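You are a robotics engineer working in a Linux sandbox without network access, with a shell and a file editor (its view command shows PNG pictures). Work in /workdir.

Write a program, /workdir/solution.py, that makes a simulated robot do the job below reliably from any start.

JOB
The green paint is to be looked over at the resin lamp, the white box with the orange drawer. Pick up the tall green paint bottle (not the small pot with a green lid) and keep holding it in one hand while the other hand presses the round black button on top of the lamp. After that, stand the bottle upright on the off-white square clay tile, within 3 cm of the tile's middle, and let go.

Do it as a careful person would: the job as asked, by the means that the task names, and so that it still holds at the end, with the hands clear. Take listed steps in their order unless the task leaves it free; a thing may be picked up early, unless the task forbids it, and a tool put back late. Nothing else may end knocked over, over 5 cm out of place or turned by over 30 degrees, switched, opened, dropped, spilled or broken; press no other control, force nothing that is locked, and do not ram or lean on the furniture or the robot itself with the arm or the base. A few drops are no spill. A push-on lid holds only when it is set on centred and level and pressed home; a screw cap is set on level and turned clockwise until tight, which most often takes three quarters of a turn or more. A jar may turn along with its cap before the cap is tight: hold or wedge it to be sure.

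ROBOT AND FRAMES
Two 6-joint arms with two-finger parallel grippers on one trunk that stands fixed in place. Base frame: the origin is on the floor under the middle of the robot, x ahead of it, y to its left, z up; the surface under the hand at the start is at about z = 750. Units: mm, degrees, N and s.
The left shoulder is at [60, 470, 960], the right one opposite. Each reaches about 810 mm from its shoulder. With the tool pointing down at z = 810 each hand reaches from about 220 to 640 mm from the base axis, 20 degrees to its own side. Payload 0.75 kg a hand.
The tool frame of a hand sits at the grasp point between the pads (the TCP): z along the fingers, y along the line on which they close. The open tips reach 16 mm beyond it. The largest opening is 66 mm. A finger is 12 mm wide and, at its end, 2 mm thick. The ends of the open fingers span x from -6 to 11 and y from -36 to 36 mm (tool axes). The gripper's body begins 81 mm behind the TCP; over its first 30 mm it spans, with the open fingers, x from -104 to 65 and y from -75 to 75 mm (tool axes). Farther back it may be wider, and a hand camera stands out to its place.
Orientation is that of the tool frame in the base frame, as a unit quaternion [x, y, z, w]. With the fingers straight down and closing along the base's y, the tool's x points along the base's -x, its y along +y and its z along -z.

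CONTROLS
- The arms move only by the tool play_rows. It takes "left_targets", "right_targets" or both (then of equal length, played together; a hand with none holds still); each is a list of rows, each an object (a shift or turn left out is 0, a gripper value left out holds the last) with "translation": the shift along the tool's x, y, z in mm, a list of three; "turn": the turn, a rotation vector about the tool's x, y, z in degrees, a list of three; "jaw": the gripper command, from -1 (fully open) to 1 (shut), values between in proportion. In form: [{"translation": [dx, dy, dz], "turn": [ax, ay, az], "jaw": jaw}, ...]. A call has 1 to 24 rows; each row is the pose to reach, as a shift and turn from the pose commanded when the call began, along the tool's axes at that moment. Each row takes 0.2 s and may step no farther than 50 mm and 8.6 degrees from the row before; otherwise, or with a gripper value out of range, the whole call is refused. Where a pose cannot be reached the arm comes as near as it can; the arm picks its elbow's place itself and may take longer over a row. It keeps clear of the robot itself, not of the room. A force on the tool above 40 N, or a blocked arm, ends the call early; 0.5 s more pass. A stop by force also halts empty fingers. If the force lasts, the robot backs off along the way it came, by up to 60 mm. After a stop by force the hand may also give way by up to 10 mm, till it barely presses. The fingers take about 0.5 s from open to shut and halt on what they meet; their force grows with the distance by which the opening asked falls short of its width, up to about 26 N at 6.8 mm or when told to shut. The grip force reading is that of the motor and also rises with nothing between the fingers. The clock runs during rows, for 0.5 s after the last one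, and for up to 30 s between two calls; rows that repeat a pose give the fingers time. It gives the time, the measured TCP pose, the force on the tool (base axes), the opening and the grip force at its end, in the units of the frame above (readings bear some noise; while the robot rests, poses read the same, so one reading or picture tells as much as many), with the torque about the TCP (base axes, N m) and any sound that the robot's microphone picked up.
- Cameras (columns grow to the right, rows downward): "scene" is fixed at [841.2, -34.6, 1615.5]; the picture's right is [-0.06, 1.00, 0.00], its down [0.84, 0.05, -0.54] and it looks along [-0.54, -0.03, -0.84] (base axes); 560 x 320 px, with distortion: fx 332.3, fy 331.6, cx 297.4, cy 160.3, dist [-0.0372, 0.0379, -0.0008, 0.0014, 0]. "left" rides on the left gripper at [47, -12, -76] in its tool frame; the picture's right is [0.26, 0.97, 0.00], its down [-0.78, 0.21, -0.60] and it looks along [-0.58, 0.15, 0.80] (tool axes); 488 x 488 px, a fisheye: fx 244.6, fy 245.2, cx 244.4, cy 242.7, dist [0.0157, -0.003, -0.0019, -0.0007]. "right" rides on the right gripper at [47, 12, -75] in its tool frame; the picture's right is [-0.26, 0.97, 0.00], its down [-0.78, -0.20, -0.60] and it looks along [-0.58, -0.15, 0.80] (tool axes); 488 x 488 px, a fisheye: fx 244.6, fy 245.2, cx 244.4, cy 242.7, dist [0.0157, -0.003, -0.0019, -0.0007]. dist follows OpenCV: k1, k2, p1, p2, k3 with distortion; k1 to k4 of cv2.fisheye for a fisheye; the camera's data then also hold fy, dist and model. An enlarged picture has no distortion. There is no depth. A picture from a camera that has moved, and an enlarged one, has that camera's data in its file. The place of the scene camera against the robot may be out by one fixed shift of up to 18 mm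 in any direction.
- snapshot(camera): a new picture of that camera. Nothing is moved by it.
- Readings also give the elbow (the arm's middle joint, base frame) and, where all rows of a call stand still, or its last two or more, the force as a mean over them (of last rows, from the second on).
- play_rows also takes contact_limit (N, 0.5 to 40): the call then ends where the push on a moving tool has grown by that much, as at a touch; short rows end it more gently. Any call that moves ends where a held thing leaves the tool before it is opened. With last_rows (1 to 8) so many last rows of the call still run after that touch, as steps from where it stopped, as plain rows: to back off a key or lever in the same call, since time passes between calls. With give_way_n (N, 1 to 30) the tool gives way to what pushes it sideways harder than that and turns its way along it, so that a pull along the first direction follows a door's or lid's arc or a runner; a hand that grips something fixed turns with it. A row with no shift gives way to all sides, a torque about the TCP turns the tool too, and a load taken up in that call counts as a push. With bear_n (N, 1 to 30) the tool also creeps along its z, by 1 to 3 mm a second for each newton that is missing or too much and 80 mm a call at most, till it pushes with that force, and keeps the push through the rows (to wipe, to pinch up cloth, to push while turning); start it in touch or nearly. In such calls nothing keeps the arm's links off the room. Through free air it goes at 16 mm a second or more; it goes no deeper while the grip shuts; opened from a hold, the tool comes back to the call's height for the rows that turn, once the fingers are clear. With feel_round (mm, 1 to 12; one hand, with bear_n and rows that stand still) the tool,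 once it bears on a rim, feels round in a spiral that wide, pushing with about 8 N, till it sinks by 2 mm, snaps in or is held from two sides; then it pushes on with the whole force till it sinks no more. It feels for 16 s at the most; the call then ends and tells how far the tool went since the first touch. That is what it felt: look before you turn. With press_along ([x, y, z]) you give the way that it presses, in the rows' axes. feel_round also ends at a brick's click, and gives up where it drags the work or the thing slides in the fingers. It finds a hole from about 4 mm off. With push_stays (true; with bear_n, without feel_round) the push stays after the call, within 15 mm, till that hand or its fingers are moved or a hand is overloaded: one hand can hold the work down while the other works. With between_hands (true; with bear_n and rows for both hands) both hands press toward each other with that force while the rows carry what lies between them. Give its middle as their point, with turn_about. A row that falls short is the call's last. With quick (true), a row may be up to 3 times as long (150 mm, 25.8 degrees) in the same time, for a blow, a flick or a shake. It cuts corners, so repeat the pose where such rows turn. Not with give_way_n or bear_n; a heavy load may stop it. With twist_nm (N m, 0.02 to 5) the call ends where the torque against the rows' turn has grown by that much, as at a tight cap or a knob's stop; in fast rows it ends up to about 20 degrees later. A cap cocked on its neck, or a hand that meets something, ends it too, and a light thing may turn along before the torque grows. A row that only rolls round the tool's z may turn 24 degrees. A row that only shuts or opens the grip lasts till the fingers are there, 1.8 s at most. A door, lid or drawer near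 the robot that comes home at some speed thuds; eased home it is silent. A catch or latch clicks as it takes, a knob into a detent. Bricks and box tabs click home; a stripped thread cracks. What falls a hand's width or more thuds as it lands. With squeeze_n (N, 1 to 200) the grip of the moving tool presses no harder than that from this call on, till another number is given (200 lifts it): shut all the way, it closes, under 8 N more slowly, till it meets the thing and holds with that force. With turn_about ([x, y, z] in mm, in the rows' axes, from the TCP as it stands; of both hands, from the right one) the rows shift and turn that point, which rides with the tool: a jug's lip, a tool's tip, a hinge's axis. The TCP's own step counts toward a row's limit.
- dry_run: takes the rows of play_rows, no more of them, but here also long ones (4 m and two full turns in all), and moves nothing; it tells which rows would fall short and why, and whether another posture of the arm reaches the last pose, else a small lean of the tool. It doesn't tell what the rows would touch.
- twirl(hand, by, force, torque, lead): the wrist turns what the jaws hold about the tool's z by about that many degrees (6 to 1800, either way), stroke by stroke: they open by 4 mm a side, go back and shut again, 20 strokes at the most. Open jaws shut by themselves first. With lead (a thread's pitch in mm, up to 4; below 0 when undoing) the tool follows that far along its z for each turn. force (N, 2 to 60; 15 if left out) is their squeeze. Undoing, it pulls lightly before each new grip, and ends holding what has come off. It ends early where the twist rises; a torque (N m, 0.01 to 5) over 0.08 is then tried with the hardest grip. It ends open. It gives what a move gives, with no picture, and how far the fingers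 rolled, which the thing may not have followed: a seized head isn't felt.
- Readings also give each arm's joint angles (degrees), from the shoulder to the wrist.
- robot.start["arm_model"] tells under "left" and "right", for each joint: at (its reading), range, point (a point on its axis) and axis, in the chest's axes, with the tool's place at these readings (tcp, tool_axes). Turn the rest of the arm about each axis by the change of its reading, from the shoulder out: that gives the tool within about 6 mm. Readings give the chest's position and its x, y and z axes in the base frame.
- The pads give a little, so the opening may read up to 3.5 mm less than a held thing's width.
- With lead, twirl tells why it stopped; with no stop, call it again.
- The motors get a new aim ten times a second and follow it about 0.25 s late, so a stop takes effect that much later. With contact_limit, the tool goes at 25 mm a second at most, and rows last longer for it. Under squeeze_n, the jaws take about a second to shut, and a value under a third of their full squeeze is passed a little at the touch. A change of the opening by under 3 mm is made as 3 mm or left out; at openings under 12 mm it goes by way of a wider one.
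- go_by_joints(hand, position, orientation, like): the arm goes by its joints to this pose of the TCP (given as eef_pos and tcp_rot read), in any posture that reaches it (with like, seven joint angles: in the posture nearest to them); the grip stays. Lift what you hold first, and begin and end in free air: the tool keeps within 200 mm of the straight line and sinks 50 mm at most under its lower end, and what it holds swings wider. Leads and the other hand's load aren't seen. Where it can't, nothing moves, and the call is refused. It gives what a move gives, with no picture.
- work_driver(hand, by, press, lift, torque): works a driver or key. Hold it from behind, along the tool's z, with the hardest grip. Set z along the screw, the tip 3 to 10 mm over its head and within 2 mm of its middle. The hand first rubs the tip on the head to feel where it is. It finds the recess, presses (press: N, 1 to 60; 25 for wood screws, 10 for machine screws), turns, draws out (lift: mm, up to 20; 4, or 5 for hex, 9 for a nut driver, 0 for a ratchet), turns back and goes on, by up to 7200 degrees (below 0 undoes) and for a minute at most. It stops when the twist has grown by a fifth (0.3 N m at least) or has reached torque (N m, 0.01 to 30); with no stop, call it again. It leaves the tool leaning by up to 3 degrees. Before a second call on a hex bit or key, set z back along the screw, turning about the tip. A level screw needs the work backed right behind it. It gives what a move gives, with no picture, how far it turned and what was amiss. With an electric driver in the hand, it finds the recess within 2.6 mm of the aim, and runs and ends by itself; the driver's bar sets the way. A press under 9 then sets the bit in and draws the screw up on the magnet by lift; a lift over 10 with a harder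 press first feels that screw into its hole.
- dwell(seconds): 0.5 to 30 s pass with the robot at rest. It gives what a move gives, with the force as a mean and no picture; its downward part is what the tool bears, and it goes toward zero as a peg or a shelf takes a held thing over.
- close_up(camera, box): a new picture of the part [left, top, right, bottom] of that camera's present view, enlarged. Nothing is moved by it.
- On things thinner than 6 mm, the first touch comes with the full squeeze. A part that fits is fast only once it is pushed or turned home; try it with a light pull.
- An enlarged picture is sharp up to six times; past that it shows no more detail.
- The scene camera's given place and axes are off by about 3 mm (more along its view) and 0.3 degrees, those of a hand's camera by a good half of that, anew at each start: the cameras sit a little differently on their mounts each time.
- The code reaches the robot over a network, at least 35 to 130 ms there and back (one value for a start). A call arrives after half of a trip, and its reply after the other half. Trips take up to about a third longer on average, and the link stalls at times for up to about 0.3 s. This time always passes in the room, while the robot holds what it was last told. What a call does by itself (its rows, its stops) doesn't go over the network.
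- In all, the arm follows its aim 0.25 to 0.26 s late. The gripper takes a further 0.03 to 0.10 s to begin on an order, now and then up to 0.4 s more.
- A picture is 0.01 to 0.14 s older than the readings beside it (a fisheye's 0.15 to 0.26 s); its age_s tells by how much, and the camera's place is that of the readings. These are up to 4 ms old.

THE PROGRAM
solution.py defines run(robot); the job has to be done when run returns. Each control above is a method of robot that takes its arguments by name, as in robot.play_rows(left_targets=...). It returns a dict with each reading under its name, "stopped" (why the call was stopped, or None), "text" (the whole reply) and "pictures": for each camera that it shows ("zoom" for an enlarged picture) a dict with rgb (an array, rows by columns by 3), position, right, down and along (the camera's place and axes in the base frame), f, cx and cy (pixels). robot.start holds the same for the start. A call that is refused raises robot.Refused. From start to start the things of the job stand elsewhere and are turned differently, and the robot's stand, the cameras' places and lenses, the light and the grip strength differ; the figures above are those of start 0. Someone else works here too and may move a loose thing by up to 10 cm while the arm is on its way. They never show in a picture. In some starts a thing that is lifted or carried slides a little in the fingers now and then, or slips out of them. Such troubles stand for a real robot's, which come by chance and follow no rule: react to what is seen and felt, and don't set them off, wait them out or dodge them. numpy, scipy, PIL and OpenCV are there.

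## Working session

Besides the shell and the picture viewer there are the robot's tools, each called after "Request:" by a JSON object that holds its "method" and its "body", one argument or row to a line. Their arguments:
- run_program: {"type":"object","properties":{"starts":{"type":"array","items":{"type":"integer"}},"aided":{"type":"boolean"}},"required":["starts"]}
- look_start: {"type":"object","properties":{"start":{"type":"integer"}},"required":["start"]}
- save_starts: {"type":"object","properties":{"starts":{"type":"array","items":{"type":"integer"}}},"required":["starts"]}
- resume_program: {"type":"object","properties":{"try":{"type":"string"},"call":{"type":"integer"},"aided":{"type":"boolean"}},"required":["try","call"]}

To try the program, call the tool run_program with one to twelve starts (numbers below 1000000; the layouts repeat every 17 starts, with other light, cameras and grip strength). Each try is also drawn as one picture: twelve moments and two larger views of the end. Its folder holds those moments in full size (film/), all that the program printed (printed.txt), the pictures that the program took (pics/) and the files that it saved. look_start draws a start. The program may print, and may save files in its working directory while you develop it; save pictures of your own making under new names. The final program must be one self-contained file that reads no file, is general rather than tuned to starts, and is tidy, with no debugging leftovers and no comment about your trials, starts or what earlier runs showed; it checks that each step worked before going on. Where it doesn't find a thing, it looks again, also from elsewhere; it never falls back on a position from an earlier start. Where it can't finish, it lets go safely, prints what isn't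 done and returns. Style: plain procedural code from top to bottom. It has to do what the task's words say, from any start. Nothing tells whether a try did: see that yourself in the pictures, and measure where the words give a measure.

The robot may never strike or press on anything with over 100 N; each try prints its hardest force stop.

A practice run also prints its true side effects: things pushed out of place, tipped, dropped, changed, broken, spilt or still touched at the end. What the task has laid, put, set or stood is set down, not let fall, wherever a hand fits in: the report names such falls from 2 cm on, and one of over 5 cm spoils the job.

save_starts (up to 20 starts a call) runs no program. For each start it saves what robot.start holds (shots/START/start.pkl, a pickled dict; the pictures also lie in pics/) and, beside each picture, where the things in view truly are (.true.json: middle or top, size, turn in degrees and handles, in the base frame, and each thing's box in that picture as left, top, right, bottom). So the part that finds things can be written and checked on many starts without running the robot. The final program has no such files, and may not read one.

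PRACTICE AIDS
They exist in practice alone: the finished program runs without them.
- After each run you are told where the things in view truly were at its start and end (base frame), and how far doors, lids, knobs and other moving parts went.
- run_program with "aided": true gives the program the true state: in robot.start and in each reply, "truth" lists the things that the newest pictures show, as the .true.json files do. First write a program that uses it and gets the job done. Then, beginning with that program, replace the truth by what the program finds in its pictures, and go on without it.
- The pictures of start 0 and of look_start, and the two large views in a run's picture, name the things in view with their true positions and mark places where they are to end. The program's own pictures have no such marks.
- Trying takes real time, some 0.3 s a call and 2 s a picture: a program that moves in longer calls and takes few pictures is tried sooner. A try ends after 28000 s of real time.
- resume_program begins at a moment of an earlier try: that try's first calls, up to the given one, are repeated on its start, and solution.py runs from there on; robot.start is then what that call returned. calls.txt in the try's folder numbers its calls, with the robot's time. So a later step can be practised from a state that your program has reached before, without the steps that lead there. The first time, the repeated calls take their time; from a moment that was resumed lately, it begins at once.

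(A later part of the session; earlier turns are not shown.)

```bash
cd /workdir && cat dev/main.py
```

```text
"""Hold the green paint bottle, press the lamp's button, stand the bottle on the tile.

The scene camera tells roughly where things are. The hand cameras then guide the fingers:
a solid model of each thing is fitted to the picture, which gives its place against the hand.
Lengths are in mm, angles in degrees, and places are in the base frame as the readings give it.
"""
import cv2
import numpy as np
from scipy.spatial.transform import Rotation

UP = np.array([0.0, 0.0, 1.0])
TABLE = 750.0
TILE_HEIGHT = 8.0
LAMP_HEIGHT = 90.0
BUTTON_HEIGHT = 4.2
BOTTLE_RADIUS = 17.0

# A model is a cross-section and a stack of (height, half width, paint of the part above).
ANGLES = np.linspace(0, 2 * np.pi, 32, endpoint=False)
ROUND = np.column_stack([np.cos(ANGLES), np.sin(ANGLES)])
SQUARE = ROUND / np.sum(ROUND ** 12, axis=1, keepdims=True) ** (1 / 12)
BOTTLE = (ROUND, [(0, 15.5, 1), (2.5, 16.8, 1), (18.5, 16.8, 0), (58, 16.8, 1), (73, 16.8, 1),
                  (79, 14.3, 1), (84.5, 11, 0), (90, 12, 0), (101, 12, 0)])
TILE = (SQUARE, [(1, 37, 1), (5, 37.5, 1), (TILE_HEIGHT, 35, 1)])
BUTTON = (ROUND, [(0, 10.8, 1), (BUTTON_HEIGHT, 10.8, 1)])

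SIDE = {"left": 1, "right": -1}
SHOULDER = {"left": np.array([60.0, 470, 960]), "right": np.array([60.0, -470, 960])}
ARM_LENGTH = 606.0                   # shoulder to wrist, stretched
HAND_LENGTH = 200.0                  # wrist to TCP
STAND_FRONT = 200.0                  # below its top, the hand has to stay ahead of the robot's stand
FINGERTIP = np.array([9.0, 0, 16])   # the lowest corner of shut, slanted fingers, in the tool frame
HAND_CORNERS = np.array([[x, y, -81] for x in (-30, 65) for y in (-75, 75)])
GRASP_HEIGHT = 46.0                  # on the bottle, from its foot
NECK_HEIGHT = 88.0
LIFT = 70.0

readings = {}    # the robot's latest readings
aims = {}        # each hand's commanded pose, which the soft joints trail


# ---------------------------------------------------------------- cameras

def unit(vector):
    return np.asarray(vector, float) / np.linalg.norm(vector)


def frame_about(axis):
    """A frame whose z is this axis, turned as little as possible from the base frame."""
    return Rotation.align_vectors([axis], [UP])[0].as_matrix()


def camera_axes(picture):
    return np.array([picture["right"], picture["down"], picture["along"]], float)


def lens(picture):
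    matrix = np.array([[picture["f"], 0, picture["cx"]],
                       [0, picture.get("fy", picture["f"]), picture["cy"]], [0, 0, 1.0]])
    return matrix, np.array(picture.get("dist", np.zeros(5)), float)


def project(picture, points):
    """Pixels of these points; those behind the camera land far outside the picture."""
    local = (np.reshape(points, (-1, 3)) - picture["position"]) @ camera_axes(picture).T
    flat = np.clip(local[:, :2] / np.maximum(local[:, 2:], 1e-3), -20, 20)
    matrix, dist = lens(picture)
    if picture.get("model") == "fisheye":
        return cv2.fisheye.distortPoints(flat[:, None], matrix, dist)[:, 0]
    if dist.any():
        flat = np.column_stack([flat, np.ones(len(flat))])
        return cv2.projectPoints(flat, np.zeros(3), np.zeros(3), matrix, dist)[0][:, 0]
    return flat * np.diag(matrix)[:2] + matrix[:2, 2]


def on_level(picture, pixel, height):
    """Where the ray of this pixel meets a level plane, or None if not within the arms' range."""
    undistort = cv2.fisheye.undistortPoints if picture.get("model") == "fisheye" else cv2.undistortPoints
    flat = undistort(np.array([[pixel]], float), *lens(picture))[0, 0]
    ray = np.append(flat, 1.0) @ camera_axes(picture)
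    length = (height - picture["position"][2]) / ray[2]
    point = picture["position"] + length * ray
    return point if length > 0 and 100 < point[0] < 900 and abs(point[1]) < 800 else None


def aimed(picture, point, radius, size):
    """A small undistorted picture of what lies within this radius of the point."""
    along = unit(point - picture["position"])
    right = unit(np.cross(picture["down"], along))
    down = np.cross(along, right)
    focal = size / 2 * np.linalg.norm(point - picture["position"]) / radius
    middle = (size - 1) / 2
    grid = (np.indices((size, size)).reshape(2, -1).T - middle) / focal
    pixels = project(picture, picture["position"] + along + grid @ np.array([down, right]))
    rgb = cv2.remap(picture["rgb"], pixels.reshape(size, size, 2).astype(np.float32), None, cv2.INTER_LINEAR)
    return {"position": picture["position"], "right": right, "down": down, "along": along,
            "f": focal, "cx": middle, "cy": middle, "rgb": rgb.astype(np.float32)}


# ---------------------------------------------------------------- fitting models to pictures

def render(view, model, foot, frame, solid=False):
    """The painted parts of the model (or all of it) as the view would show them, from 0 to 1."""
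    section, stack = model
    rings = np.array([foot + height * frame[:, 2] + width * section @ frame[:, :2].T
                      for height, width, _ in stack])
    pixels = project(view, rings).reshape(len(stack), -1, 2)
    size = len(view["rgb"])
    canvas = np.zeros((4 * size, 4 * size), np.uint8)
    eye = (view["position"] - foot) @ frame[:, 2]
    for k in sorted(range(len(stack) - 1), key=lambda k: -max(stack[k][0] - eye, eye - stack[k + 1][0])):
        hull = cv2.convexHull(np.round((pixels[k:k + 2].reshape(-1, 2) * 4 + 1.5) * 16).astype(np.int32))
        cv2.fillConvexPoly(canvas, hull, 255 * int(solid or stack[k][2]), shift=4)
    return cv2.resize(canvas, (size, size), interpolation=cv2.INTER_AREA).astype(np.float32) / 255


def grown(mask, pixels):
    return cv2.distanceTransform((mask < 0.5).astype(np.uint8), cv2.DIST_L2, 3) <= pixels


def overlap(drawn, seen, known):
    """How well the drawn and the seen agree on the known pixels, from 0 to 1."""
    if (drawn * known).sum() < 0.3 * drawn.sum():
        return 0.0
    return float((np.minimum(drawn, seen) * known).sum() / ((np.maximum(drawn, seen) * known).sum() + 1e-6))


def sighting(foot, frame, score=0.0, shown=0.0):
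    """A thing's place and turn, how well it fits the picture, and how much of it is in view."""
    return {"foot": foot, "frame": frame, "score": score, "shown": shown}


def fit(view, model, seen, known, foot, frame, hold_height, hold_tilt):
    """Shift and turn the model till it looks as seen. The holds keep its height and its tilt."""
    half = model[1][-1][0] / 2
    middle = foot + half * frame[:, 2]
    step = np.linalg.norm(middle - view["position"]) / view["f"] * 0.6
    holds = np.diag([0.02, 0.02, hold_height, hold_tilt, hold_tilt, 0.02]) ** 2

    def placed(x):
        turned = frame @ Rotation.from_rotvec(x[3:] / 50).as_matrix()
        return middle + x[:3] - half * turned[:, 2], turned

    def misfit(x):
        return cv2.GaussianBlur((render(view, model, *placed(x)) - seen) * near, (0, 0), blur).ravel() * blur ** 0.5

    x = np.zeros(6)
    for blur in (6, 6, 4, 4, 2.5, 2.5, 1.5, 1.5, 1.5):
        near = known * grown(render(view, model, *placed(x), solid=True), 4 * blur)
        slopes = np.array([misfit(x + step * e) - misfit(x - step * e) for e in np.eye(6)]) / (2 * step)
        change = np.linalg.solve(slopes @ slopes.T + holds + 0.01 * np.eye(6), slopes @ misfit(x) + holds @ x)
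        x -= change / max(1.0, np.linalg.norm(change) / 15)
    foot, frame = placed(x)
    drawn = render(view, model, foot, frame)
    return sighting(foot, frame, overlap(drawn, seen, near), (drawn * known).sum() / (drawn.sum() + 1e-6))


def blobs(mask, least):
    """Middles and areas of the connected parts of a mask, the largest first."""
    _, _, stats, middles = cv2.connectedComponentsWithStats(mask.astype(np.uint8))
    found = [(middle, stat[4]) for middle, stat in zip(middles[1:], stats[1:]) if stat[4] >= least]
    return sorted(found, key=lambda blob: -blob[1])


def true_area(picture, point, area):
    """The area in square mm, across the view, of so many pixels at this point."""
    return area * (np.linalg.norm(point - picture["position"]) / picture["f"]) ** 2


def ranked(sightings, least):
    return sorted((s for s in sightings if s["score"] >= least), key=lambda s: -s["score"])


def height_hold(picture):
    """From afar a thing's size says little of its distance, so its height is taken as known."""
    return 5.0 if picture["position"][2] > TABLE + 500 else 0.05


# ---------------------------------------------------------------- the bottle

def greenness(rgb):
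    red, green, blue = np.moveaxis(rgb.astype(np.float32), 2, 0)
    return np.clip(((green - np.maximum(red, blue)) / (green + 20) - 0.04) / 0.16, 0, 1)


def bottle_view(picture, middle, radius, size):
    """A view, its green, and where it is not hidden by the robot's dark parts."""
    view = aimed(picture, middle, radius, size)
    seen = greenness(view["rgb"])
    brightest = view["rgb"].max(axis=2)
    grey = brightest - view["rgb"].min(axis=2) < 0.3 * brightest + 4
    hidden = grey & (brightest < 0.4 * np.percentile(brightest, 97)) & (seen < 0.5)
    return view, seen, ~grown(cv2.morphologyEx(hidden.astype(np.uint8), cv2.MORPH_OPEN, np.ones((3, 3))), 1)


def fit_bottle(picture, foot, frame):
    view, seen, known = bottle_view(picture, foot + 45 * frame[:, 2], 80, 128)
    hold = height_hold(picture)
    bottle = fit(view, BOTTLE, seen, known, foot, frame, hold, max(0.1, hold / 3))
    pose = bottle["foot"], bottle["frame"]
    white = (render(view, BOTTLE, *pose, solid=True) - render(view, BOTTLE, *pose) > 0.9) & known
    colours = view["rgb"][white]
    if len(colours) < 30 or np.percentile(colours.min(axis=1) / (colours.max(axis=1) + 1), 85) < 0.6:
        bottle["score"] = 0.0
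    return bottle


def spot_bottle(picture):
    """What may be the bottle, standing or lying, anywhere on the table in this picture."""
    lying = [frame_about([np.cos(angle), np.sin(angle), 0]) for angle in ANGLES[::2]]
    sightings = []
    for pixel, area in blobs(greenness(picture["rgb"]) > 0.5, 15)[:12]:
        high = on_level(picture, pixel, TABLE + 68)
        low = on_level(picture, pixel, TABLE + BOTTLE_RADIUS)
        if high is None or low is None or not 150 < true_area(picture, high, area) < 2500:
            continue
        sightings.append(fit_bottle(picture, high - 68 * UP, np.eye(3)))
        view, seen, known = bottle_view(picture, low, 90, 64)
        frame = max(lying, key=lambda f: overlap(render(view, BOTTLE, low - 70 * f[:, 2], f), seen, known))
        sightings.append(fit_bottle(picture, low - 70 * frame[:, 2], frame))
    return ranked(sightings, 0.45)


# ---------------------------------------------------------------- the tile

def fit_tile(picture, foot, frame, bottle=None):
    """The tile near this place. A bottle that may hide part of it is left out of the picture."""
    view = aimed(picture, foot + 4 * UP, 85, 128)
    pale = view["rgb"].min(axis=2)
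    known = view["rgb"].max(axis=2) > 0.2 * np.percentile(pale, 97)
    if bottle is not None:
        known &= ~grown(render(view, BOTTLE, bottle["foot"], bottle["frame"], solid=True), 3)
    inside = render(view, TILE, foot, frame) > 0.5
    around = grown(inside, 14) & ~inside
    if min((inside & known).sum(), (around & known).sum()) < 100:
        return sighting(foot, frame)
    light, ground = np.percentile(pale[inside & known], 70), np.percentile(pale[around & known], 35)
    seen = np.clip((pale - ground) / max(light - ground, 30) * 2.5 - 0.6, 0, 1)
    turns = [frame @ Rotation.from_euler("z", angle, degrees=True).as_matrix() for angle in (0, 30, 60)]
    return ranked([fit(view, TILE, seen, known, foot, turn, height_hold(picture), 1.0) for turn in turns], 0)[0]


def spot_tile(picture, bottle=None):
    """What may be the tile, anywhere on the table in this picture."""
    pale = cv2.GaussianBlur(picture["rgb"].min(axis=2), (0, 0), 1)
    places = []
    for level in range(230, 70, -20):
        for pixel, area in blobs(pale > level, 60):
            point = on_level(picture, pixel, TABLE + TILE_HEIGHT)
            if point is None or any(np.linalg.norm(point - other) < 25 for other in places):
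                continue
            slant = abs(unit(point - picture["position"])[2])
            if 2500 < true_area(picture, point, area) / slant < 10000:
                places.append(point)
    tiles = [fit_tile(picture, point - TILE_HEIGHT * UP, np.eye(3), bottle) for point in places]
    return ranked([tile for tile in tiles if tile["shown"] > 0.7], 0.7)


def follow_tile(picture, tile, bottle):
    """The tile seen anew; as it was if its place is out of view; None if it has left that place."""
    seen = fit_tile(picture, tile["foot"], tile["frame"], bottle)
    dbg_see("tile", seen, "left")  #D
    if seen["shown"] < 0.35:
        return tile
    return seen if seen["score"] > 0.8 and np.linalg.norm(seen["foot"] - tile["foot"]) < 18 else None


# ---------------------------------------------------------------- the button

def fit_button(picture, foot, frame):
    """The black disc near this place; it counts only if it has plain white all round it."""
    view = aimed(picture, foot, 36, 96)
    light = view["rgb"].max(axis=2)
    white = np.percentile(light, 65)
    sightings = [sighting(foot, frame)]
    for level in (0.4, 0.55, 0.7):
        dark = cv2.morphologyEx((light < level * white).astype(np.uint8), cv2.MORPH_CLOSE, np.ones((3, 3)))
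        outlines = cv2.findContours(dark, cv2.RETR_EXTERNAL, cv2.CHAIN_APPROX_NONE)[0]
        hulls = [cv2.convexHull(outline) for outline in outlines if 0 < outline.min() and outline.max() < 95]
        if not hulls:
            continue
        seen = cv2.fillConvexPoly(np.zeros_like(light), max(hulls, key=cv2.contourArea), 1.0)
        around = view["rgb"][grown(seen, 12) & ~grown(seen, 5)]
        if seen.sum() < 100 or np.percentile(around.min(axis=1), 15) < max(0.55 * white, 70):
            continue
        tint = np.median(view["rgb"][seen > 0], axis=0) / np.median(around, axis=0)
        dbg_tint(tint)  #D
        if np.ptp(tint) < 0.25:
            sightings.append(fit(view, BUTTON, seen, np.ones_like(seen), foot, frame, height_hold(picture), 1.0))
    return ranked(sightings, 0)[0]


def spot_button(picture):
    """What may be the button, anywhere at the lamp's height in this picture."""
    light = picture["rgb"].min(axis=2)
    places = []
    for level in (200, 160, 120, 80):
        for pixel, area in blobs(light < level, 15):
            point = on_level(picture, pixel, TABLE + LAMP_HEIGHT + BUTTON_HEIGHT / 2)
            if point is None or any(np.linalg.norm(point - other) < 8 for other in places):
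                continue
            if 130 < true_area(picture, point, area) < 1200:
                places.append(point)
    return ranked([fit_button(picture, point - BUTTON_HEIGHT / 2 * UP, np.eye(3)) for point in places], 0.45)


# ---------------------------------------------------------------- moving

def pose(hand):
    return np.array(readings[hand + "_eef_pos"]), Rotation.from_quat(readings[hand + "_tcp_rot"]).as_matrix()
< truncated lines 312-550 >
...  return np.column_stack([np.cross(across, frame[:, 2]), across, frame[:, 2]])


def close_in(robot, hand, bottle, frame):
    """Step the open fingers round the bottle, looking at each step. None if it is not where it was."""
    end = -2 if upright(bottle) else 7
    for back in (75, 35, end, end, end, end):
        frame = square_to(bottle, frame)
        waist = bottle["foot"] + GRASP_HEIGHT * bottle["frame"][:, 2]
        nudge(robot, hand, waist - back * frame[:, 2], frame)
        bottle = fit_bottle(snapshot(robot, hand), bottle["foot"], bottle["frame"])
        dbg_see("bottle", bottle, hand)  #D
        seen_at = bottle["foot"] + GRASP_HEIGHT * bottle["frame"][:, 2]
        if bottle["score"] < 0.72 or np.linalg.norm(seen_at - waist) > 18:
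            return None
        here, axes = pose(hand)
        if back == end and np.all(np.abs(axes.T @ (seen_at - here) - [0, 0, end]) < [7, 3.5, 5]):
            break
    return bottle


def pick_up(robot, hand, bottle):
    """Take the bottle and lift it. Gives the bottle as it was seen just before the grip, or None."""
    set_jaw(robot, hand, -1)
    frame = plan_grasp(hand, bottle)[1]
    waist = bottle["foot"] + GRASP_HEIGHT * bottle["frame"][:, 2]
    if not travel(robot, hand, waist - 140 * frame[:, 2] + 10 * UP, frame):
        return None
    seen = look(robot, hand, spot_bottle, fit_bottle, 0.72)
    if seen is None or np.linalg.norm(seen["foot"] - bottle["foot"]) > 50 or upright(seen) != upright(bottle):
        return None
    seen = close_in(robot, hand, seen, frame)
    if seen is None:
        withdraw(robot, hand, 100)
        return None
    set_jaw(robot, hand, 1)
    if not holds_by_waist(hand):
        set_jaw(robot, hand, -1)
        withdraw(robot, hand, 120)
        return None
    here, axes = pose(hand)
    move(robot, hand, here + LIFT * UP, axes, pace=4)
    return seen


def lift_clear(robot, hand, bottle):
    """Raise the held bottle if its foot hangs low, as after a slide in the fingers."""
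    missing = TABLE + LIFT - bottle["foot"][2]
    if missing > 15:
        here, axes = pose(hand)
        move(robot, hand, here + missing * UP, axes, pace=6)


# ---------------------------------------------------------------- setting down

def plan_standing(hand, bottle, foot, up):
    """The easiest pose of the hand in which the held bottle stands at foot, along up."""
    here, axes = pose(hand)
    held_foot = axes.T @ (bottle["foot"] - here)
    level = frame_about(bottle["frame"][:, 2]).T @ axes
    outward = heading_of(foot - SHOULDER[hand])
    options = []
    for swing in range(10, 61, 5):
        turn = Rotation.from_euler("z", outward - SIDE[hand] * swing - heading_of(level[:, 2]), degrees=True)
        frame = frame_about(up) @ turn.as_matrix() @ level
        position = foot - frame @ held_foot
        options.append((strain(hand, position, frame) + 0.05 * abs(swing - 25), position, frame))
    return min(options, key=lambda option: option[0])[1:]


def lower(robot, hand, target, frame):
    """Lower the hand in small steps, keeping above the target, till something bears the bottle."""
    heights = [pose(hand)[0][2]]
    for _ in range(22):
        here = pose(hand)[0]
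        step = np.append(0.6 * (target - here)[:2], -6 if here[2] > target[2] + 14 else -3)
        command(robot, hand, aims[hand][0] + step, aims[hand][1])
        heights.append(pose(hand)[0][2])
        if not holds(hand) or heights[-1] < target[2] - 25:
            return False
        stalled = len(heights) > 3 and heights[-4] - heights[-1] < 2.5
        pushing = heights[-1] - aims[hand][0][2] > 22
        if stalled and (pushing or (heights[0] - heights[-1] > 4 and heights[-1] < target[2] + 8)):
            return True
    return False


def let_go(robot, hand):
    command(robot, hand, aims[hand][0] + 6 * UP, aims[hand][1])
    set_jaw(robot, hand, -1)
    withdraw(robot, hand, 120)


def stand_on_table(robot, hand, up, spot=None):
    """Stand the held bottle on the table, at this spot or else at a bare one nearby, and let go."""
    here, axes = pose(hand)
    bottle = look_in_hand(hand, snapshot(robot, hand)) or sighting(here - NECK_HEIGHT * up, frame_about(up))
    target, frame = plan_standing(hand, bottle, free_spot(robot, here) if spot is None else spot, up)
    if np.linalg.norm((target - here)[:2]) > 30 and here[2] < target[2] + 35:
        move(robot, hand, np.append(here[:2], target[2] + 45), axes, pace=8)
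    travel(robot, hand, target + 40 * UP, frame, pace=15)
    for depth in (0, 25, 50):
        if not holds(hand) or lower(robot, hand, target - depth * UP, frame):
            break
    let_go(robot, hand)


def free_spot(robot, near):
    """A bare place on the table that both hands reach with ease."""
    picture = snapshot(robot, "scene")
    options = []
    for x in range(270, 400, 30):
        for y in range(-150, 1, 30):
            spot = np.array([x, y, TABLE])
            colours = aimed(picture, spot, 55, 24)["rgb"].reshape(-1, 3)
            clutter = np.ptp(np.percentile(colours, [3, 97], axis=0), axis=0).max() + max(0, 80 - colours[:, 0].mean())
            effort = sum(plan_grasp(hand, sighting(spot, np.eye(3)))[0] for hand in SIDE)
            options.append((clutter + effort + 0.05 * np.linalg.norm(spot - near), spot))
    return min(options, key=lambda option: option[0])[1]


def take_bottle(robot):
    """Get the bottle upright and well gripped in the left hand. Gives the way up as that hand sees it.

    The right hand is kept for the button, but brings the bottle nearer if the left can't reach it.
    """
    for _ in range(12):
        bottle = search(robot, spot_bottle, fit_bottle, 0.7)
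        if bottle is None:
            raise RuntimeError("the bottle was not found")
        strains = {hand: plan_grasp(hand, bottle)[0] for hand in SIDE}
        hand = "left" if strains["left"] < max(35, strains["right"]) else "right"
        dbg("take", hand, strains)  #D
        park(robot, "right" if hand == "left" else "left")
        spot = free_spot(robot, bottle["foot"]) if hand == "right" else None
        seen = pick_up(robot, hand, bottle)
        if seen is not None:
            up = seen["frame"][:, 2] if upright(seen) else UP
            held = look_in_hand(hand, snapshot(robot, hand))
            if hand == "left" and held is not None and holds_by_waist(hand):
                if upright(held):
                    lift_clear(robot, hand, held)
                else:
                    travel(robot, hand, *plan_standing(hand, held, np.append(held["foot"][:2], TABLE + LIFT), up))
                if holds_by_waist(hand):
                    return up
            if holds(hand):
                stand_on_table(robot, hand, up, spot if hand == "right" else seen["foot"] if upright(seen) else None)
            else:
                set_jaw(robot, hand, -1)
                withdraw(robot, hand, 100)
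        if hand == "right":
            park(robot, hand)
    raise RuntimeError("the bottle could not be picked up")


# ---------------------------------------------------------------- the button

def follow_button(robot, button, within):
    """The button seen anew by the right hand, or None if it is not within so far of its place."""
    seen = fit_button(snapshot(robot, "right"), button["foot"], button["frame"])
    dbg_see("button", seen, "right")  #D
    return seen if seen["score"] > 0.86 and np.linalg.norm(seen["foot"] - button["foot"]) < within else None


def push_down(robot, target):
    """Lower the fingertip till the button clicks, then press it home. True if so, with the bottle held."""
    for _ in range(26):
        here = pose("right")[0]
        position, frame = aims["right"]
        if not holds("left") or here[2] < target[2] - 9 or here[2] - position[2] > 32:
            return False
        position = position + np.append(0.7 * (target - here)[:2], -6 if here[2] > target[2] + 20 else -4)
        if "click" in command(robot, "right", position, frame)["text"]:
            dbg("click off target", pose("right")[0] - target)  #D
            command(robot, "right", aims["right"][0] - 16 * UP - 4 * frame[:, 2], frame, pace=4)
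            return holds("left")
    return False


def press_button(robot, button):
    """Press the button with the right hand's shut fingertips while the left holds the bottle.

    The camera sees the button at a flat angle, so after a miss the aim is shifted a little.
    """
    for short_by, aside in ((7, 0), (12, 0), (7, 7), (7, -7), (1, 0), (7, 0)):
        if not holds("left"):
            return False
        outward = heading_of(button["foot"] - SHOULDER["right"])
        frames = [tool_frame(outward, slant) for slant in range(40, 61, 2)]
        frame = min(frames, key=lambda f: strain("right", button["foot"] - f @ FINGERTIP, f))
        ahead = np.append(unit(frame[:2, 2]), 0)
        offset = BUTTON_HEIGHT * UP - frame @ FINGERTIP - short_by * ahead + aside * frame[:, 1]
        move(robot, "right", button["foot"] + offset + 95 * UP - 40 * ahead, frame, pace=20, jaw=1)
        seen = look(robot, "right", spot_button, fit_button, 0.85)
        if seen is not None:
            nudge(robot, "right", seen["foot"] + offset + 50 * UP - 22 * ahead, frame, pace=7)
            seen = follow_button(robot, seen, 35)
        if seen is None:
            park(robot, "right")
            button = search(robot, spot_button, fit_button, 0.85) or button
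            continue
        nudge(robot, "right", seen["foot"] + offset + 28 * UP, frame, pace=7)
        if pose("right")[0][2] > seen["foot"][2] + offset[2] + 15:
            seen = follow_button(robot, seen, 12) or seen
        clicked = push_down(robot, seen["foot"] + offset)
        swing_up(robot, "right")
        if clicked:
            return True
    if holds("left"):
        raise RuntimeError("the button did not click")
    return False


# ---------------------------------------------------------------- the tile

def view_tile(robot, tile, bottle, up, aside, back):
    """Hold the bottle behind and beside the tile, so that it hides none of it, and look for it."""
    position, frame = plan_standing("left", bottle, tile["foot"] + TILE_HEIGHT * UP, up)
    slant = angle_between(frame[:, 2], -UP)
    behind = position - (back + 2 * max(slant - 50, 0)) * np.append(unit(frame[:2, 2]), 0) + 65 * UP
    places = [behind + side * aside * frame[:, 1] for side in (1, -1)]
    travel(robot, "left", min(places, key=lambda p: strain("left", p, frame) + 0.2 * abs(p[0] - 330)), frame, pace=15)
    picture = snapshot(robot, "left")
    bottle = look_in_hand("left", picture)
    tiles = [fit_tile(picture, guess["foot"], frame_about(up), bottle)
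             for guess in spot_tile(picture, bottle)[:2] + [tile]]
    found = ranked([tile for tile in tiles if tile["shown"] > 0.35], 0.9)
    dbg_see("tile", found[0] if found else None, "left")  #D
    return found[0] if found else None, bottle


def bring_down(robot, tile, bottle, up):
    """Come down over the tile's middle, looking at both at each step. True if the bottle stands there."""
    for step in ("over", "near", "down"):
        position, frame = plan_standing("left", bottle, tile["foot"] + TILE_HEIGHT * up, up)
        if step == "over":
            move(robot, "left", position + 48 * up, frame, pace=10, within=15)
        elif step == "near":
            nudge(robot, "left", position + 18 * up, frame)
        elif not lower(robot, "left", position, frame):
            return False
        picture = snapshot(robot, "left")
        bottle = look_in_hand("left", picture)
        tile = follow_tile(picture, tile, bottle)
        if bottle is None or tile is None:
            return False
    return stands_on(bottle, tile, 16)


def stand_on_tile(robot, tile, up):
    """Stand the held bottle on the middle of the tile and let go. False if the grip is lost."""
    for aside, back in ((70, 45), (90, 60), (70, 45), (110, 90), (50, 30), (90, 60)):
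        tile = look(robot, "scene", spot_tile, fit_tile, 0.9) or tile or search(robot, spot_tile, fit_tile, 0.9)
        if tile is None:
            raise RuntimeError("the tile was not found")
        bottle = look_in_hand("left", snapshot(robot, "left"))
        if bottle is None or not holds_by_waist("left"):
            return False
        lift_clear(robot, "left", bottle)
        seen, bottle = view_tile(robot, tile, bottle, up, aside, back)
        if bottle is None:
            return False
        if seen is None:
            tile = search(robot, spot_tile, fit_tile, 0.9) or tile
        elif bring_down(robot, seen, bottle, up):
            let_go(robot, "left")
            return True
    raise RuntimeError("the bottle could not be brought onto the tile")


def stands_on(bottle, tile, within):
    offset = tile["frame"].T @ (bottle["foot"] - tile["foot"])
    tilt = angle_between(bottle["frame"][:, 2], tile["frame"][:, 2])
    dbg("stands_on", offset, round(tilt, 1))  #D
    return np.linalg.norm(offset[:2]) < within and abs(offset[2] - TILE_HEIGHT) < 9 and tilt < 11


def is_placed(robot):
    """Whether the bottle is seen standing on the tile's middle, by the left hand or else from afar."""
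    for camera in ("left", "scene"):
        picture = snapshot(robot, camera)
        for bottle in ranked(spot_bottle(picture), 0.65)[:1]:
            tile = fit_tile(picture, bottle["foot"] - TILE_HEIGHT * UP, np.eye(3), bottle)
            dbg_see("end bottle", bottle); dbg_see("end tile", tile)  #D
            if tile["score"] > 0.85 and stands_on(bottle, tile, 24):
                return True
    return False


# ---------------------------------------------------------------- the job

def run(robot):
    dbg_start(robot)  #D
    readings.update(robot.start)
    aims.update({hand: pose(hand) for hand in SIDE})
    to_do = ["pressing the button with the bottle in hand", "standing the bottle on the tile"]
    try:
        button = search(robot, spot_button, fit_button, 0.85)
        if button is None:
            raise RuntimeError("the button was not found")
        tile = search(robot, spot_tile, fit_tile, 0.9)    # if the bottle hides it, it is sought again later
        for _ in range(6):
            up = take_bottle(robot)
            if len(to_do) == 2:
                if press_button(robot, button):
                    del to_do[0]
                park(robot, "right")
            if len(to_do) == 1 and stand_on_tile(robot, tile, up) and is_placed(robot):
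                del to_do[0]
                break
            if holds("left"):
                stand_on_table(robot, "left", up)
    except (RuntimeError, robot.Refused) as trouble:
        print("Gave up:", trouble)
    for hand in SIDE:
        if holds(hand):
            stand_on_table(robot, hand, UP)
        rise(robot, hand)
    print("Not done: " + "; ".join(to_do) if to_do else "Done.")
```

```bash
cd /workdir && cat dev/build.sh dev/x_drop.py dev/dbg.py; tail -60 runs/031_start5/log.txt | cut -c1-220
```

```text
#!/bin/bash
cd /workdir
if [ "$1" = final ]; then grep -v '#D$' dev/main.py | sed 's/except robot.Refused as refusal:/except robot.Refused:/' > solution.py; else cat dev/main.py dev/dbg.py $2 > solution.py; fi
python3 -c "import ast;ast.parse(open('solution.py').read())" && wc -l solution.py

_pick, _once = pick_up, [True]
def pick_up(robot, hand, bottle):
    seen = _pick(robot, hand, bottle)
    if seen is not None and _once and holds(hand):
        _once.pop()
        rng = np.random.default_rng(int(abs(robot.start["left_eef_pos"][0]) * 10))
        a = rng.uniform(0, 2 * np.pi)
        p, R = aims[hand]
        tilt = Rotation.from_rotvec(rng.uniform(12, 24) * np.array([np.cos(a), np.sin(a), 0]), degrees=True).as_matrix()
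        command(robot, hand, p - 15 * UP, tilt @ R)
        set_jaw(robot, hand, -0.6)
        print("DROPPED")
        command(robot, hand, p + 30 * UP, R)
        set_jaw(robot, hand, 1)
    return seen


np.set_printoptions(precision=1, suppress=True, linewidth=200)
def dbg(*a): print(*a)
import builtins
_log=[]
def print(*a):
    import io
    b=io.StringIO(); builtins.print(*a,file=b)
    with open('log.txt','a') as f: f.write(b.getvalue())
    t=b.getvalue()
    if t.startswith(('Done','Not done','Gave up')) or 'STOP' in t: builtins.print(t[:60],t[t.find('STOP'):].strip() if 'STOP' in t else '')
def dbg_start(robot): pass
def dbg_move(h,r):
    import sys
    f=sys._getframe(1); names=[]
    while f and f.f_code.co_name!='run': names.append(f.f_code.co_name); f=f.f_back
    names=[n for n in names if n not in('command',)][:3][::-1]
    q,Q=pose(h)
    heard=[l for l in r['text'].split('\n') if l.startswith('heard') or 'short' in l]
    print('>'.join(names),h[0],r['clock'],q,'lag',aims[h][0]-q,'F',np.int32(r[h+'_ft_force']),'w',r['left_width'],'J',np.int32(r[h+'_joint angles'])[[0,1,3,4,5,6]],('STOP '+r['stopped'][:90]) if r['stopped'] else '',*[x[:120] for x in heard])
def dbg_see(n,s,h=None):
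    if s is None: print('   ',n,None); return
    print('   ',n,s['foot'],'axis',np.degrees(s['frame'][:2,2]),round(s['score'],2),round(float(s['shown']),2),'' if h is None else f"tool {pose(h)[1].T@(s['foot']-pose(h)[0])}")
def dbg_glow(robot):
    return
    r=robot.snapshot(camera='right'); print('    glow',[t['now'] for t in r.get('truth',[]) if t['name']=='resin lamp button'])

def dbg_tint(t): pass
travel><genexpr>>point_down l 42.9 [319.7 150.4 956.2] lag [ 0.3 -0.4  1.8] F [1 0 5] w 66.1 J [ 50  12  93   0  74 130] 
refused -230.00957879187018 it found no way there; nothing moved
pick_up>travel>move l 45.3 [291.7 124.9 895.4] lag [ -7.  -11.    2.8] F [ 10 -11  -2] w 66.1 J [ 56   6 117   0  33 174]  left hand out of reach, approached as far as the arm can: row 9 (row 9: joint 6 at its end (1 is 
travel>move>nudge l 46.1 [292.  124.5 895. ] lag [-14.2 -21.5   6. ] F [  8 -11  -3] w 66.1 J [ 56   6 118   0  32 174]  left hand out of reach, approached as far as the arm can: row 1 (row 1: joint 6 at its end (1 is at
travel>move>nudge l 47.0 [291.4 124.6 894.9] lag [-20.9 -32.2   9.3] F [  8 -12  -3] w 66.1 J [ 56   6 118   0  31 175]  left hand out of reach, approached as far as the arm can: row 1 (row 1: joint 6 at its end (1 is at
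    guess spot_bottle [358.8  26.1 766.5] axis [-38.1  42.8] 0.77 1.0 
      close-up [359.3  25.  766.2] axis [-36.7  44. ] 0.81 1.0 
take left {'left': np.float64(7.693049327346694), 'right': np.float64(130.52136692084667)}
pick_up>pick_up>set_jaw l 48.4 [291.4 124.6 895.2] lag [-20.9 -32.2   9. ] F [ 5 -8 -5] w 66.1 J [ 56   6 118   0  31 174] 
pick_up>travel>move l 50.5 [313.8 136.3 903.9] lag [-28.9 -22.3  -5.7] F [-9  9  0] w 66.1 J [ 51  12 104   4  54 147] 
travel>move>nudge l 52.2 [290.  136.8 888.7] lag [-33.9 -45.1   3.8] F [  8 -10  -3] w 66.1 J [ 55   5 121   1  30 174]  left hand out of reach, approached as far as the arm can: row 6 (row 6: joint 6 at its end (1 is at
    guess spot_bottle [358.8  26.5 766.4] axis [-38.1  42.8] 0.77 1.0 
      close-up [359.2  25.1 766.1] axis [-36.7  44. ] 0.81 1.0 
take left {'left': np.float64(8.112829206850773), 'right': np.float64(130.7456991006407)}
pick_up>pick_up>set_jaw l 53.6 [289.8 136.9 888.7] lag [-33.7 -45.2   3.8] F [  8 -11  -2] w 66.1 J [ 55   5 121   1  30 174] 
pick_up>travel>move l 56.1 [325.5 132.9 902.6] lag [-40.6 -18.7  -4.5] F [-9 11 -1] w 66.1 J [ 50  18  96   3  63 139] 
travel>move>nudge l 58.2 [292.9 143.1 895.1] lag [-48.6 -47.6  -1.4] F [  9 -11  -2] w 66.1 J [ 54   3 122   1  30 175]  left hand out of reach, approached as far as the arm can: row 8 (row 8: joint 6 at its end (1 is at
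    guess spot_bottle [359.   26.1 766.6] axis [-38.1  42.8] 0.77 1.0 
      close-up [359.2  24.9 766.3] axis [-36.7  44. ] 0.81 1.0 
take left {'left': np.float64(8.328324128113024), 'right': np.float64(130.73269706087257)}
pick_up>pick_up>set_jaw l 59.7 [292.7 143.3 895.1] lag [-48.4 -47.8  -1.4] F [  9 -10  -2] w 66.1 J [ 54   3 122   1  30 175] 
pick_up>travel>move l 62.5 [333.2 127.1 899.8] lag [-48.2 -13.   -1.6] F [-10  13  -2] w 66.1 J [ 50  22  89   2  70 133] 
    guess spot_bottle [358.8  26.1 766.5] axis [-38.2  42.7] 0.77 1.0 
      close-up [359.2  25.1 766.2] axis [-36.8  43.9] 0.81 0.99 
take left {'left': np.float64(7.087978577922081), 'right': np.float64(130.3625442343618)}
pick_up>pick_up>set_jaw l 63.9 [333.6 126.4 899.9] lag [-48.6 -12.3  -1.7] F [-8 11 -2] w 66.1 J [ 50  22  89   2  70 133] 
pick_up>travel>move l 64.9 [333.7 126.2 900. ] lag [-49.  -12.2  -1.8] F [-8  9  0] w 66.1 J [ 50  22  89   2  70 133] 
    guess spot_bottle [358.8  26.2 766.6] axis [-38.1  42.8] 0.77 1.0 
      close-up [359.2  24.8 766.3] axis [-36.6  44. ] 0.81 1.0 
take left {'left': np.float64(8.458414879302634), 'right': np.float64(130.70742803399057)}
pick_up>pick_up>set_jaw l 66.3 [333.8 126.1 900.1] lag [-49.1 -12.1  -1.9] F [-7  9 -1] w 66.1 J [ 50  23  89   2  70 133] 
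pick_up>travel>move l 67.4 [333.8 125.9 900.1] lag [-48.8 -11.9  -1.9] F [-7  8  0] w 66.1 J [ 50  23  89   2  70 133] 
    guess spot_bottle [358.8  26.2 766.6] axis [-38.1  42.8] 0.77 1.0 
      close-up [359.2  25.1 766.2] axis [-36.8  43.9] 0.81 1.0 
take left {'left': np.float64(7.351380903407316), 'right': np.float64(130.48877969318693)}
pick_up>pick_up>set_jaw l 68.8 [333.8 125.7 900.2] lag [-48.8 -11.7  -2. ] F [-7  8  0] w 66.1 J [ 50  23  89   2  70 133] 
pick_up>travel>move l 69.8 [333.9 125.6 900.2] lag [-49.2 -11.6  -2. ] F [-5  7  0] w 66.1 J [ 50  23  89   2  70 133] 
    guess spot_bottle [358.8  26.2 766.5] axis [-38.   42.8] 0.77 1.0 
      close-up [359.2  24.8 766.3] axis [-36.5  44.1] 0.81 0.99 
take left {'left': np.float64(9.44887032791167), 'right': np.float64(131.0412144887124)}
pick_up>pick_up>set_jaw l 71.2 [333.9 125.5 900.2] lag [-49.2 -11.5  -2. ] F [-4  6  1] w 66.1 J [ 50  23  89   2  70 133] 
pick_up>travel>move l 72.3 [333.9 125.5 900.1] lag [-48.6 -11.3  -1.9] F [-3  3  2] w 66.1 J [ 50  23  89   2  70 133] 
    guess spot_bottle [358.8  26.2 766.5] axis [-38.   42.8] 0.77 1.0 
      close-up [359.2  25.  766.1] axis [-36.6  44.1] 0.81 1.0 
take left {'left': np.float64(8.669151208647028), 'right': np.float64(130.87981162070284)}
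pick_up>pick_up>set_jaw l 73.7 [333.9 125.5 899.9] lag [-48.6 -11.3  -1.7] F [-2  3  2] w 66.1 J [ 50  23  89   2  70 133] 
pick_up>travel>move l 74.8 [333.9 125.5 899.8] lag [-48.9 -11.3  -1.6] F [-3  3  2] w 66.1 J [ 50  23  89   2  70 133] 
    guess spot_bottle [358.9  26.1 766.6] axis [-38.2  42.7] 0.77 1.0 
      close-up [359.2  24.8 766.3] axis [-36.7  44. ] 0.81 0.99 
take left {'left': np.float64(7.980916731657441), 'right': np.float64(130.51105084839423)}
pick_up>pick_up>set_jaw l 76.2 [333.9 125.6 899.7] lag [-48.9 -11.4  -1.5] F [-2  3  1] w 66.1 J [ 50  23  89   2  70 133] 
pick_up>travel>move l 77.2 [333.8 125.8 899.7] lag [-48.9 -11.9  -1.5] F [-2  3  3] w 66.1 J [ 50  23  89   2  70 133] 
    guess spot_bottle [358.8  26.1 766.8] axis [-38.4  42.5] 0.76 1.0 
      close-up [359.4  24.9 766.6] axis [-36.9  43.8] 0.8 1.0 
take left {'left': np.float64(6.6213617029738705), 'right': np.float64(129.99313518116335)}
pick_up>pick_up>set_jaw l 78.6 [333.8 125.8 899.5] lag [-48.9 -11.9  -1.3] F [-2  3  2] w 66.1 J [ 50  23  89   2  70 133] 
pick_up>travel>move l 79.6 [333.7 125.8 899.4] lag [-49.  -12.1  -1.2] F [-3  2  2] w 66.1 J [ 50  23  89   2  70 133] 
Gave up: the bottle could not be picked up
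rise>move l 82.3 [374.3  69.9 927.9] lag [-40.6  55.9  42.1] F [-13  26 -15] w 66.1 J [ 56  60  19 -14 122  96]  left hand out of reach, approached as far as the arm can: row 9 (row 9: joint 5 at its end (1 is at the sho
Not done: pressing the button with the bottle in hand; standing the bottle on the tile
```

```bash
cd /workdir && sed -n 308,555p dev/main.py
```

```text
def pose(hand):
    return np.array(readings[hand + "_eef_pos"]), Rotation.from_quat(readings[hand + "_tcp_rot"]).as_matrix()


def angle_between(first, second):
    return np.degrees(np.arccos(np.clip(unit(first) @ unit(second), -1, 1)))


def turn_between(first, second):
    return Rotation.from_matrix(first.T @ second).as_rotvec(degrees=True)


def tool_frame(heading, slant):
    """Fingers slanted from straight down toward the heading, closing level, the camera beneath."""
    return Rotation.from_euler("yz", [180 - slant, heading], degrees=True).as_matrix()


def heading_of(vector):
    return np.degrees(np.arctan2(vector[1], vector[0]))


def strain(hand, position, frame):
    """How far a pose is from an easy one: arm stretched or folded, wrist at a limit, stand in the way."""
    wrist = position - HAND_LENGTH * frame[:, 2] - SHOULDER[hand]
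    span = np.linalg.norm(wrist)
    dip = np.arccos(min(span / ARM_LENGTH, 1)) - np.arcsin(wrist[2] / span)
    forearm = np.append(unit(wrist[:2]) * np.cos(dip), -np.sin(dip))
    bend = angle_between(forearm, frame[:, 2])
    roll = abs(heading_of(-frame.T @ forearm))
    corners = position + HAND_CORNERS @ frame.T
    crowded = STAND_FRONT - corners[:, 0].min() if corners[:, 2].min() < TABLE + 130 else 0
    excess = [span - 540, (260 - span) / 2, (22 - bend) / 2, bend - 100, 2 * (roll - 155), crowded]
    return np.maximum(excess, 0).sum()


def rows_to(hand, position, frame, count):
    """Rows on a straight line from the hand's command to this pose, easing in and out."""
    start, axes = aims[hand]
    shift, turn = axes.T @ (position - start), turn_between(axes, frame)
    parts = np.minimum(np.arange(1, count + 2) / count, 1)
    return [{"translation": list(shift * part), "turn": list(turn * part)} for part in (3 - 2 * parts) * parts ** 2]


def command(robot, hand, position, frame, pace=25, jaw=None):
    """Send the hand's command to this pose, at about pace mm a row."""
    start, axes = aims[hand]
    turn = turn_between(axes, frame)
    count = int(np.ceil(max(np.linalg.norm(position - start) / pace, np.linalg.norm(turn) / 5, 1)))
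    if count > 23:
        halfway = axes @ Rotation.from_rotvec(turn / 2, degrees=True).as_matrix()
        reply = command(robot, hand, (start + position) / 2, halfway, pace, jaw)
        return reply if reply["stopped"] else command(robot, hand, position, frame, pace, jaw)
    rows = rows_to(hand, position, frame, count)
    if jaw is not None:
        rows = [{**row, "jaw": jaw} for row in rows]
    reply = robot.play_rows(**{hand + "_targets": rows})
    readings.update(reply)
    aims[hand] = pose(hand) if reply["stopped"] else (position, frame)
    dbg_move(hand, reply)  #D
    return reply


def nudge(robot, hand, position, frame, pace=10):
    """Go on from where the hand is, with the command as far ahead of the hand as it is now."""
    here, axes = pose(hand)
    return command(robot, hand, position + aims[hand][0] - here, frame @ axes.T @ aims[hand][1], pace)


def move(robot, hand, position, frame, pace=25, within=12, jaw=None):
    """Bring the hand to this pose, making up for what the joints trail. True if it got there."""
    reply = command(robot, hand, position, frame, pace, jaw)
    for tries_left in (2, 1, 0):
        here, axes = pose(hand)
        if np.linalg.norm(here - position) < within and np.linalg.norm(turn_between(axes, frame)) < 5:
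            return True
        if not tries_left or np.linalg.norm(aims[hand][0] - here) > 45 or "left the tool" in str(reply["stopped"]):
            return False
        reply = nudge(robot, hand, position, frame, min(pace, 15))


def rise(robot, hand):
    """Take the hand straight up, above all that stands on the table."""
    here, axes = pose(hand)
    height = TABLE + (160 if holds(hand) else 220)
    if here[2] < height - 30:
        move(robot, hand, np.append(here[:2], height), axes, pace=15, within=25)


def point_down(robot, hand, heading):
    """Go by the joints to an easy posture with the fingers down. False if there is no way there."""
    position, frame = np.array([320, 150 * SIDE[hand], pose(hand)[0][2]]), tool_frame(heading, 0)
    try:
        readings.update(robot.go_by_joints(hand=hand, position=list(position), like=[50, 10, 0, 90, 0, 90, 0],
                                           orientation=list(Rotation.from_matrix(frame).as_quat())))
    except robot.Refused as refusal:
        dbg("refused", heading, refusal)  #D
        return False
    aims[hand] = pose(hand) if readings["stopped"] else (position, frame)
    dbg_move(hand, readings)  #D
    return True


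def travel(robot, hand, position, frame, pace=25):
    """A long move in free air. Where a straight line won't do, the hand first turns, pointing down."""
    in_reach = "fall short" not in robot.dry_run(**{hand + "_targets": rows_to(hand, position, frame, 20)})["text"]
    if not in_reach or np.linalg.norm(turn_between(pose(hand)[1], frame)) > 110:
        dbg("by joints, in reach:", in_reach)  #D
        rise(robot, hand)
        heading = heading_of(frame[:, 1]) - 90
        for legs in ([heading], [heading + 50, heading], [heading - 50, heading]):
            turned = all(point_down(robot, hand, leg) for leg in legs)
            if turned:
                break
        if not turned and not in_reach:
            return False
    return move(robot, hand, position, frame, pace, within=20)


def set_jaw(robot, hand, jaw):
    readings.update(robot.play_rows(**{hand + "_targets": [{"jaw": jaw}]}))
    if readings["stopped"]:
        aims[hand] = pose(hand)
    dbg_move(hand, readings)  #D


def swing_up(robot, hand):
    """Raise the arm from its shoulder alone, so that the fingertips press no harder as they leave."""
    position, frame = aims[hand]
    arm = position - SHOULDER[hand]
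    turn = Rotation.from_rotvec(8 * unit(np.cross(arm, UP)), degrees=True).as_matrix()
    command(robot, hand, SHOULDER[hand] + turn @ arm, turn @ frame, pace=14)


def withdraw(robot, hand, distance):
    """Draw the open fingers back the way they point, and a little upward."""
    here, axes = pose(hand)
    move(robot, hand, here - distance * axes[:, 2] + 15 * UP, axes, pace=15, within=25)


def park(robot, hand, x=350, y=420):
    """Put the hand high up on its own side, clear of the work."""
    place = np.array([x, y * SIDE[hand], TABLE + 340])
    if np.linalg.norm(pose(hand)[0] - place) > 30:
        rise(robot, hand)
        travel(robot, hand, place, tool_frame(-10 * SIDE[hand], 10))


def holds(hand):
    return 10 < readings[hand + "_width"] < 45


def holds_by_waist(hand):
    return 27 < readings[hand + "_width"] < 39


# ---------------------------------------------------------------- looking

def snapshot(robot, camera):
    return robot.snapshot(camera=camera)["pictures"][camera]


def look(robot, camera, spot, refit, least):
    """Look for a thing with one camera, and check from a close-up what is too far to be sure of."""
    picture = snapshot(robot, camera)
    for thing in spot(picture)[:3]:
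        dbg_see("guess " + spot.__name__, thing)  #D
        middle = thing["foot"] + 30 * thing["frame"][:, 2]
        distance = np.linalg.norm(middle - picture["position"])
        if distance > 300:
            pixel, half = project(picture, middle)[0], 100 * picture["f"] / distance
            box = np.clip([pixel - half, pixel + half], 0, picture["rgb"].shape[1::-1]).astype(int)
            if min(box[1] - box[0]) < half / 2:
                continue
            enlarged = robot.close_up(camera=camera, box=box.ravel().tolist())["pictures"]["zoom"]
            thing = refit(enlarged, thing["foot"], thing["frame"])
            dbg_see("  close-up", thing)  #D
        if thing["score"] >= least:
            return thing
    return None


def search(robot, spot, refit, least):
    """Look with the scene camera; failing that, move the free hands aside and look with them too."""
    thing = look(robot, "scene", spot, refit, least)
    for hand, x, y in (("right", 350, 420), ("left", 350, 420), ("right", 230, 250), ("left", 230, 250)):
        if thing is not None or holds(hand):
            continue
        park(robot, hand, x, y)
        thing = look(robot, "scene", spot, refit, least)
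    for hand, x, y in (("right", 420, 230), ("left", 330, 100), ("right", 270, 160), ("right", 520, 330)):
        if thing is not None or holds(hand):
            continue
        travel(robot, hand, np.array([x, y * SIDE[hand], TABLE + 330]), tool_frame(-20 * SIDE[hand], 0))
        thing = look(robot, hand, spot, refit, least)
        park(robot, hand)
    return thing


def look_in_hand(hand, picture):
    """The held bottle, wherever it has slid or swung to between the fingers, or None."""
    here, axes = pose(hand)
    view, seen, known = bottle_view(picture, here + 25 * axes[:, 0], 110, 72)
    fits = []
    for slants in ((5, 15, 25), (35, 45), (55, 65), (75, 85, 95)):
        frames = [frame_about(axes @ tool_frame(0, slant)[2]) for slant in slants]
        guesses = [(here - height * frame[:, 2], frame) for frame in frames for height in range(35, 108, 8)]
        fits.append(fit_bottle(picture, *max(guesses, key=lambda g: overlap(render(view, BOTTLE, *g), seen, known))))
    found = ranked(fits, 0.7)
    dbg_see("held", found[0] if found else None, hand)  #D
    return found[0] if found and holds(hand) else None


def upright(bottle):
    return angle_between(bottle["frame"][:, 2], UP) < 25


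# ---------------------------------------------------------------- picking up

def plan_grasp(hand, bottle):
    """The easiest way to take the bottle round its waist: its strain and the hand's frame."""
    axis = bottle["frame"][:, 2]
    waist = bottle["foot"] + GRASP_HEIGHT * axis
    options = []
    if upright(bottle):
        outward = heading_of(waist - SHOULDER[hand])
        for slant in range(20, 61, 5):
            for swing in range(10, 56, 5):
                frame = tool_frame(outward - SIDE[hand] * swing, slant)
                options.append((0.2 * abs(slant - 50) + 0.05 * abs(swing - 25), frame))
    else:
        for slant in range(50, 71, 5):
            frame = tool_frame(heading_of(axis), slant - 90)
            options.append((0.2 * abs(slant - 60), frame))
    return min(((cost + max(strain(hand, waist - back * frame[:, 2], frame) for back in (0, 130)), frame)
                for cost, frame in options), key=lambda option: option[0])


def square_to(bottle, frame):
    """The frame, rolled about the fingers so that they close square to the bottle."""
    across = unit(np.cross(bottle["frame"][:, 2], frame[:, 2]))
    return np.column_stack([np.cross(across, frame[:, 2]), across, frame[:, 2]])


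def close_in(robot, hand, bottle, frame):
    """Step the open fingers round the bottle, looking at each step. None if it is not where it was."""
    end = -2 if upright(bottle) else 7
    for back in (75, 35, end, end, end, end):
```

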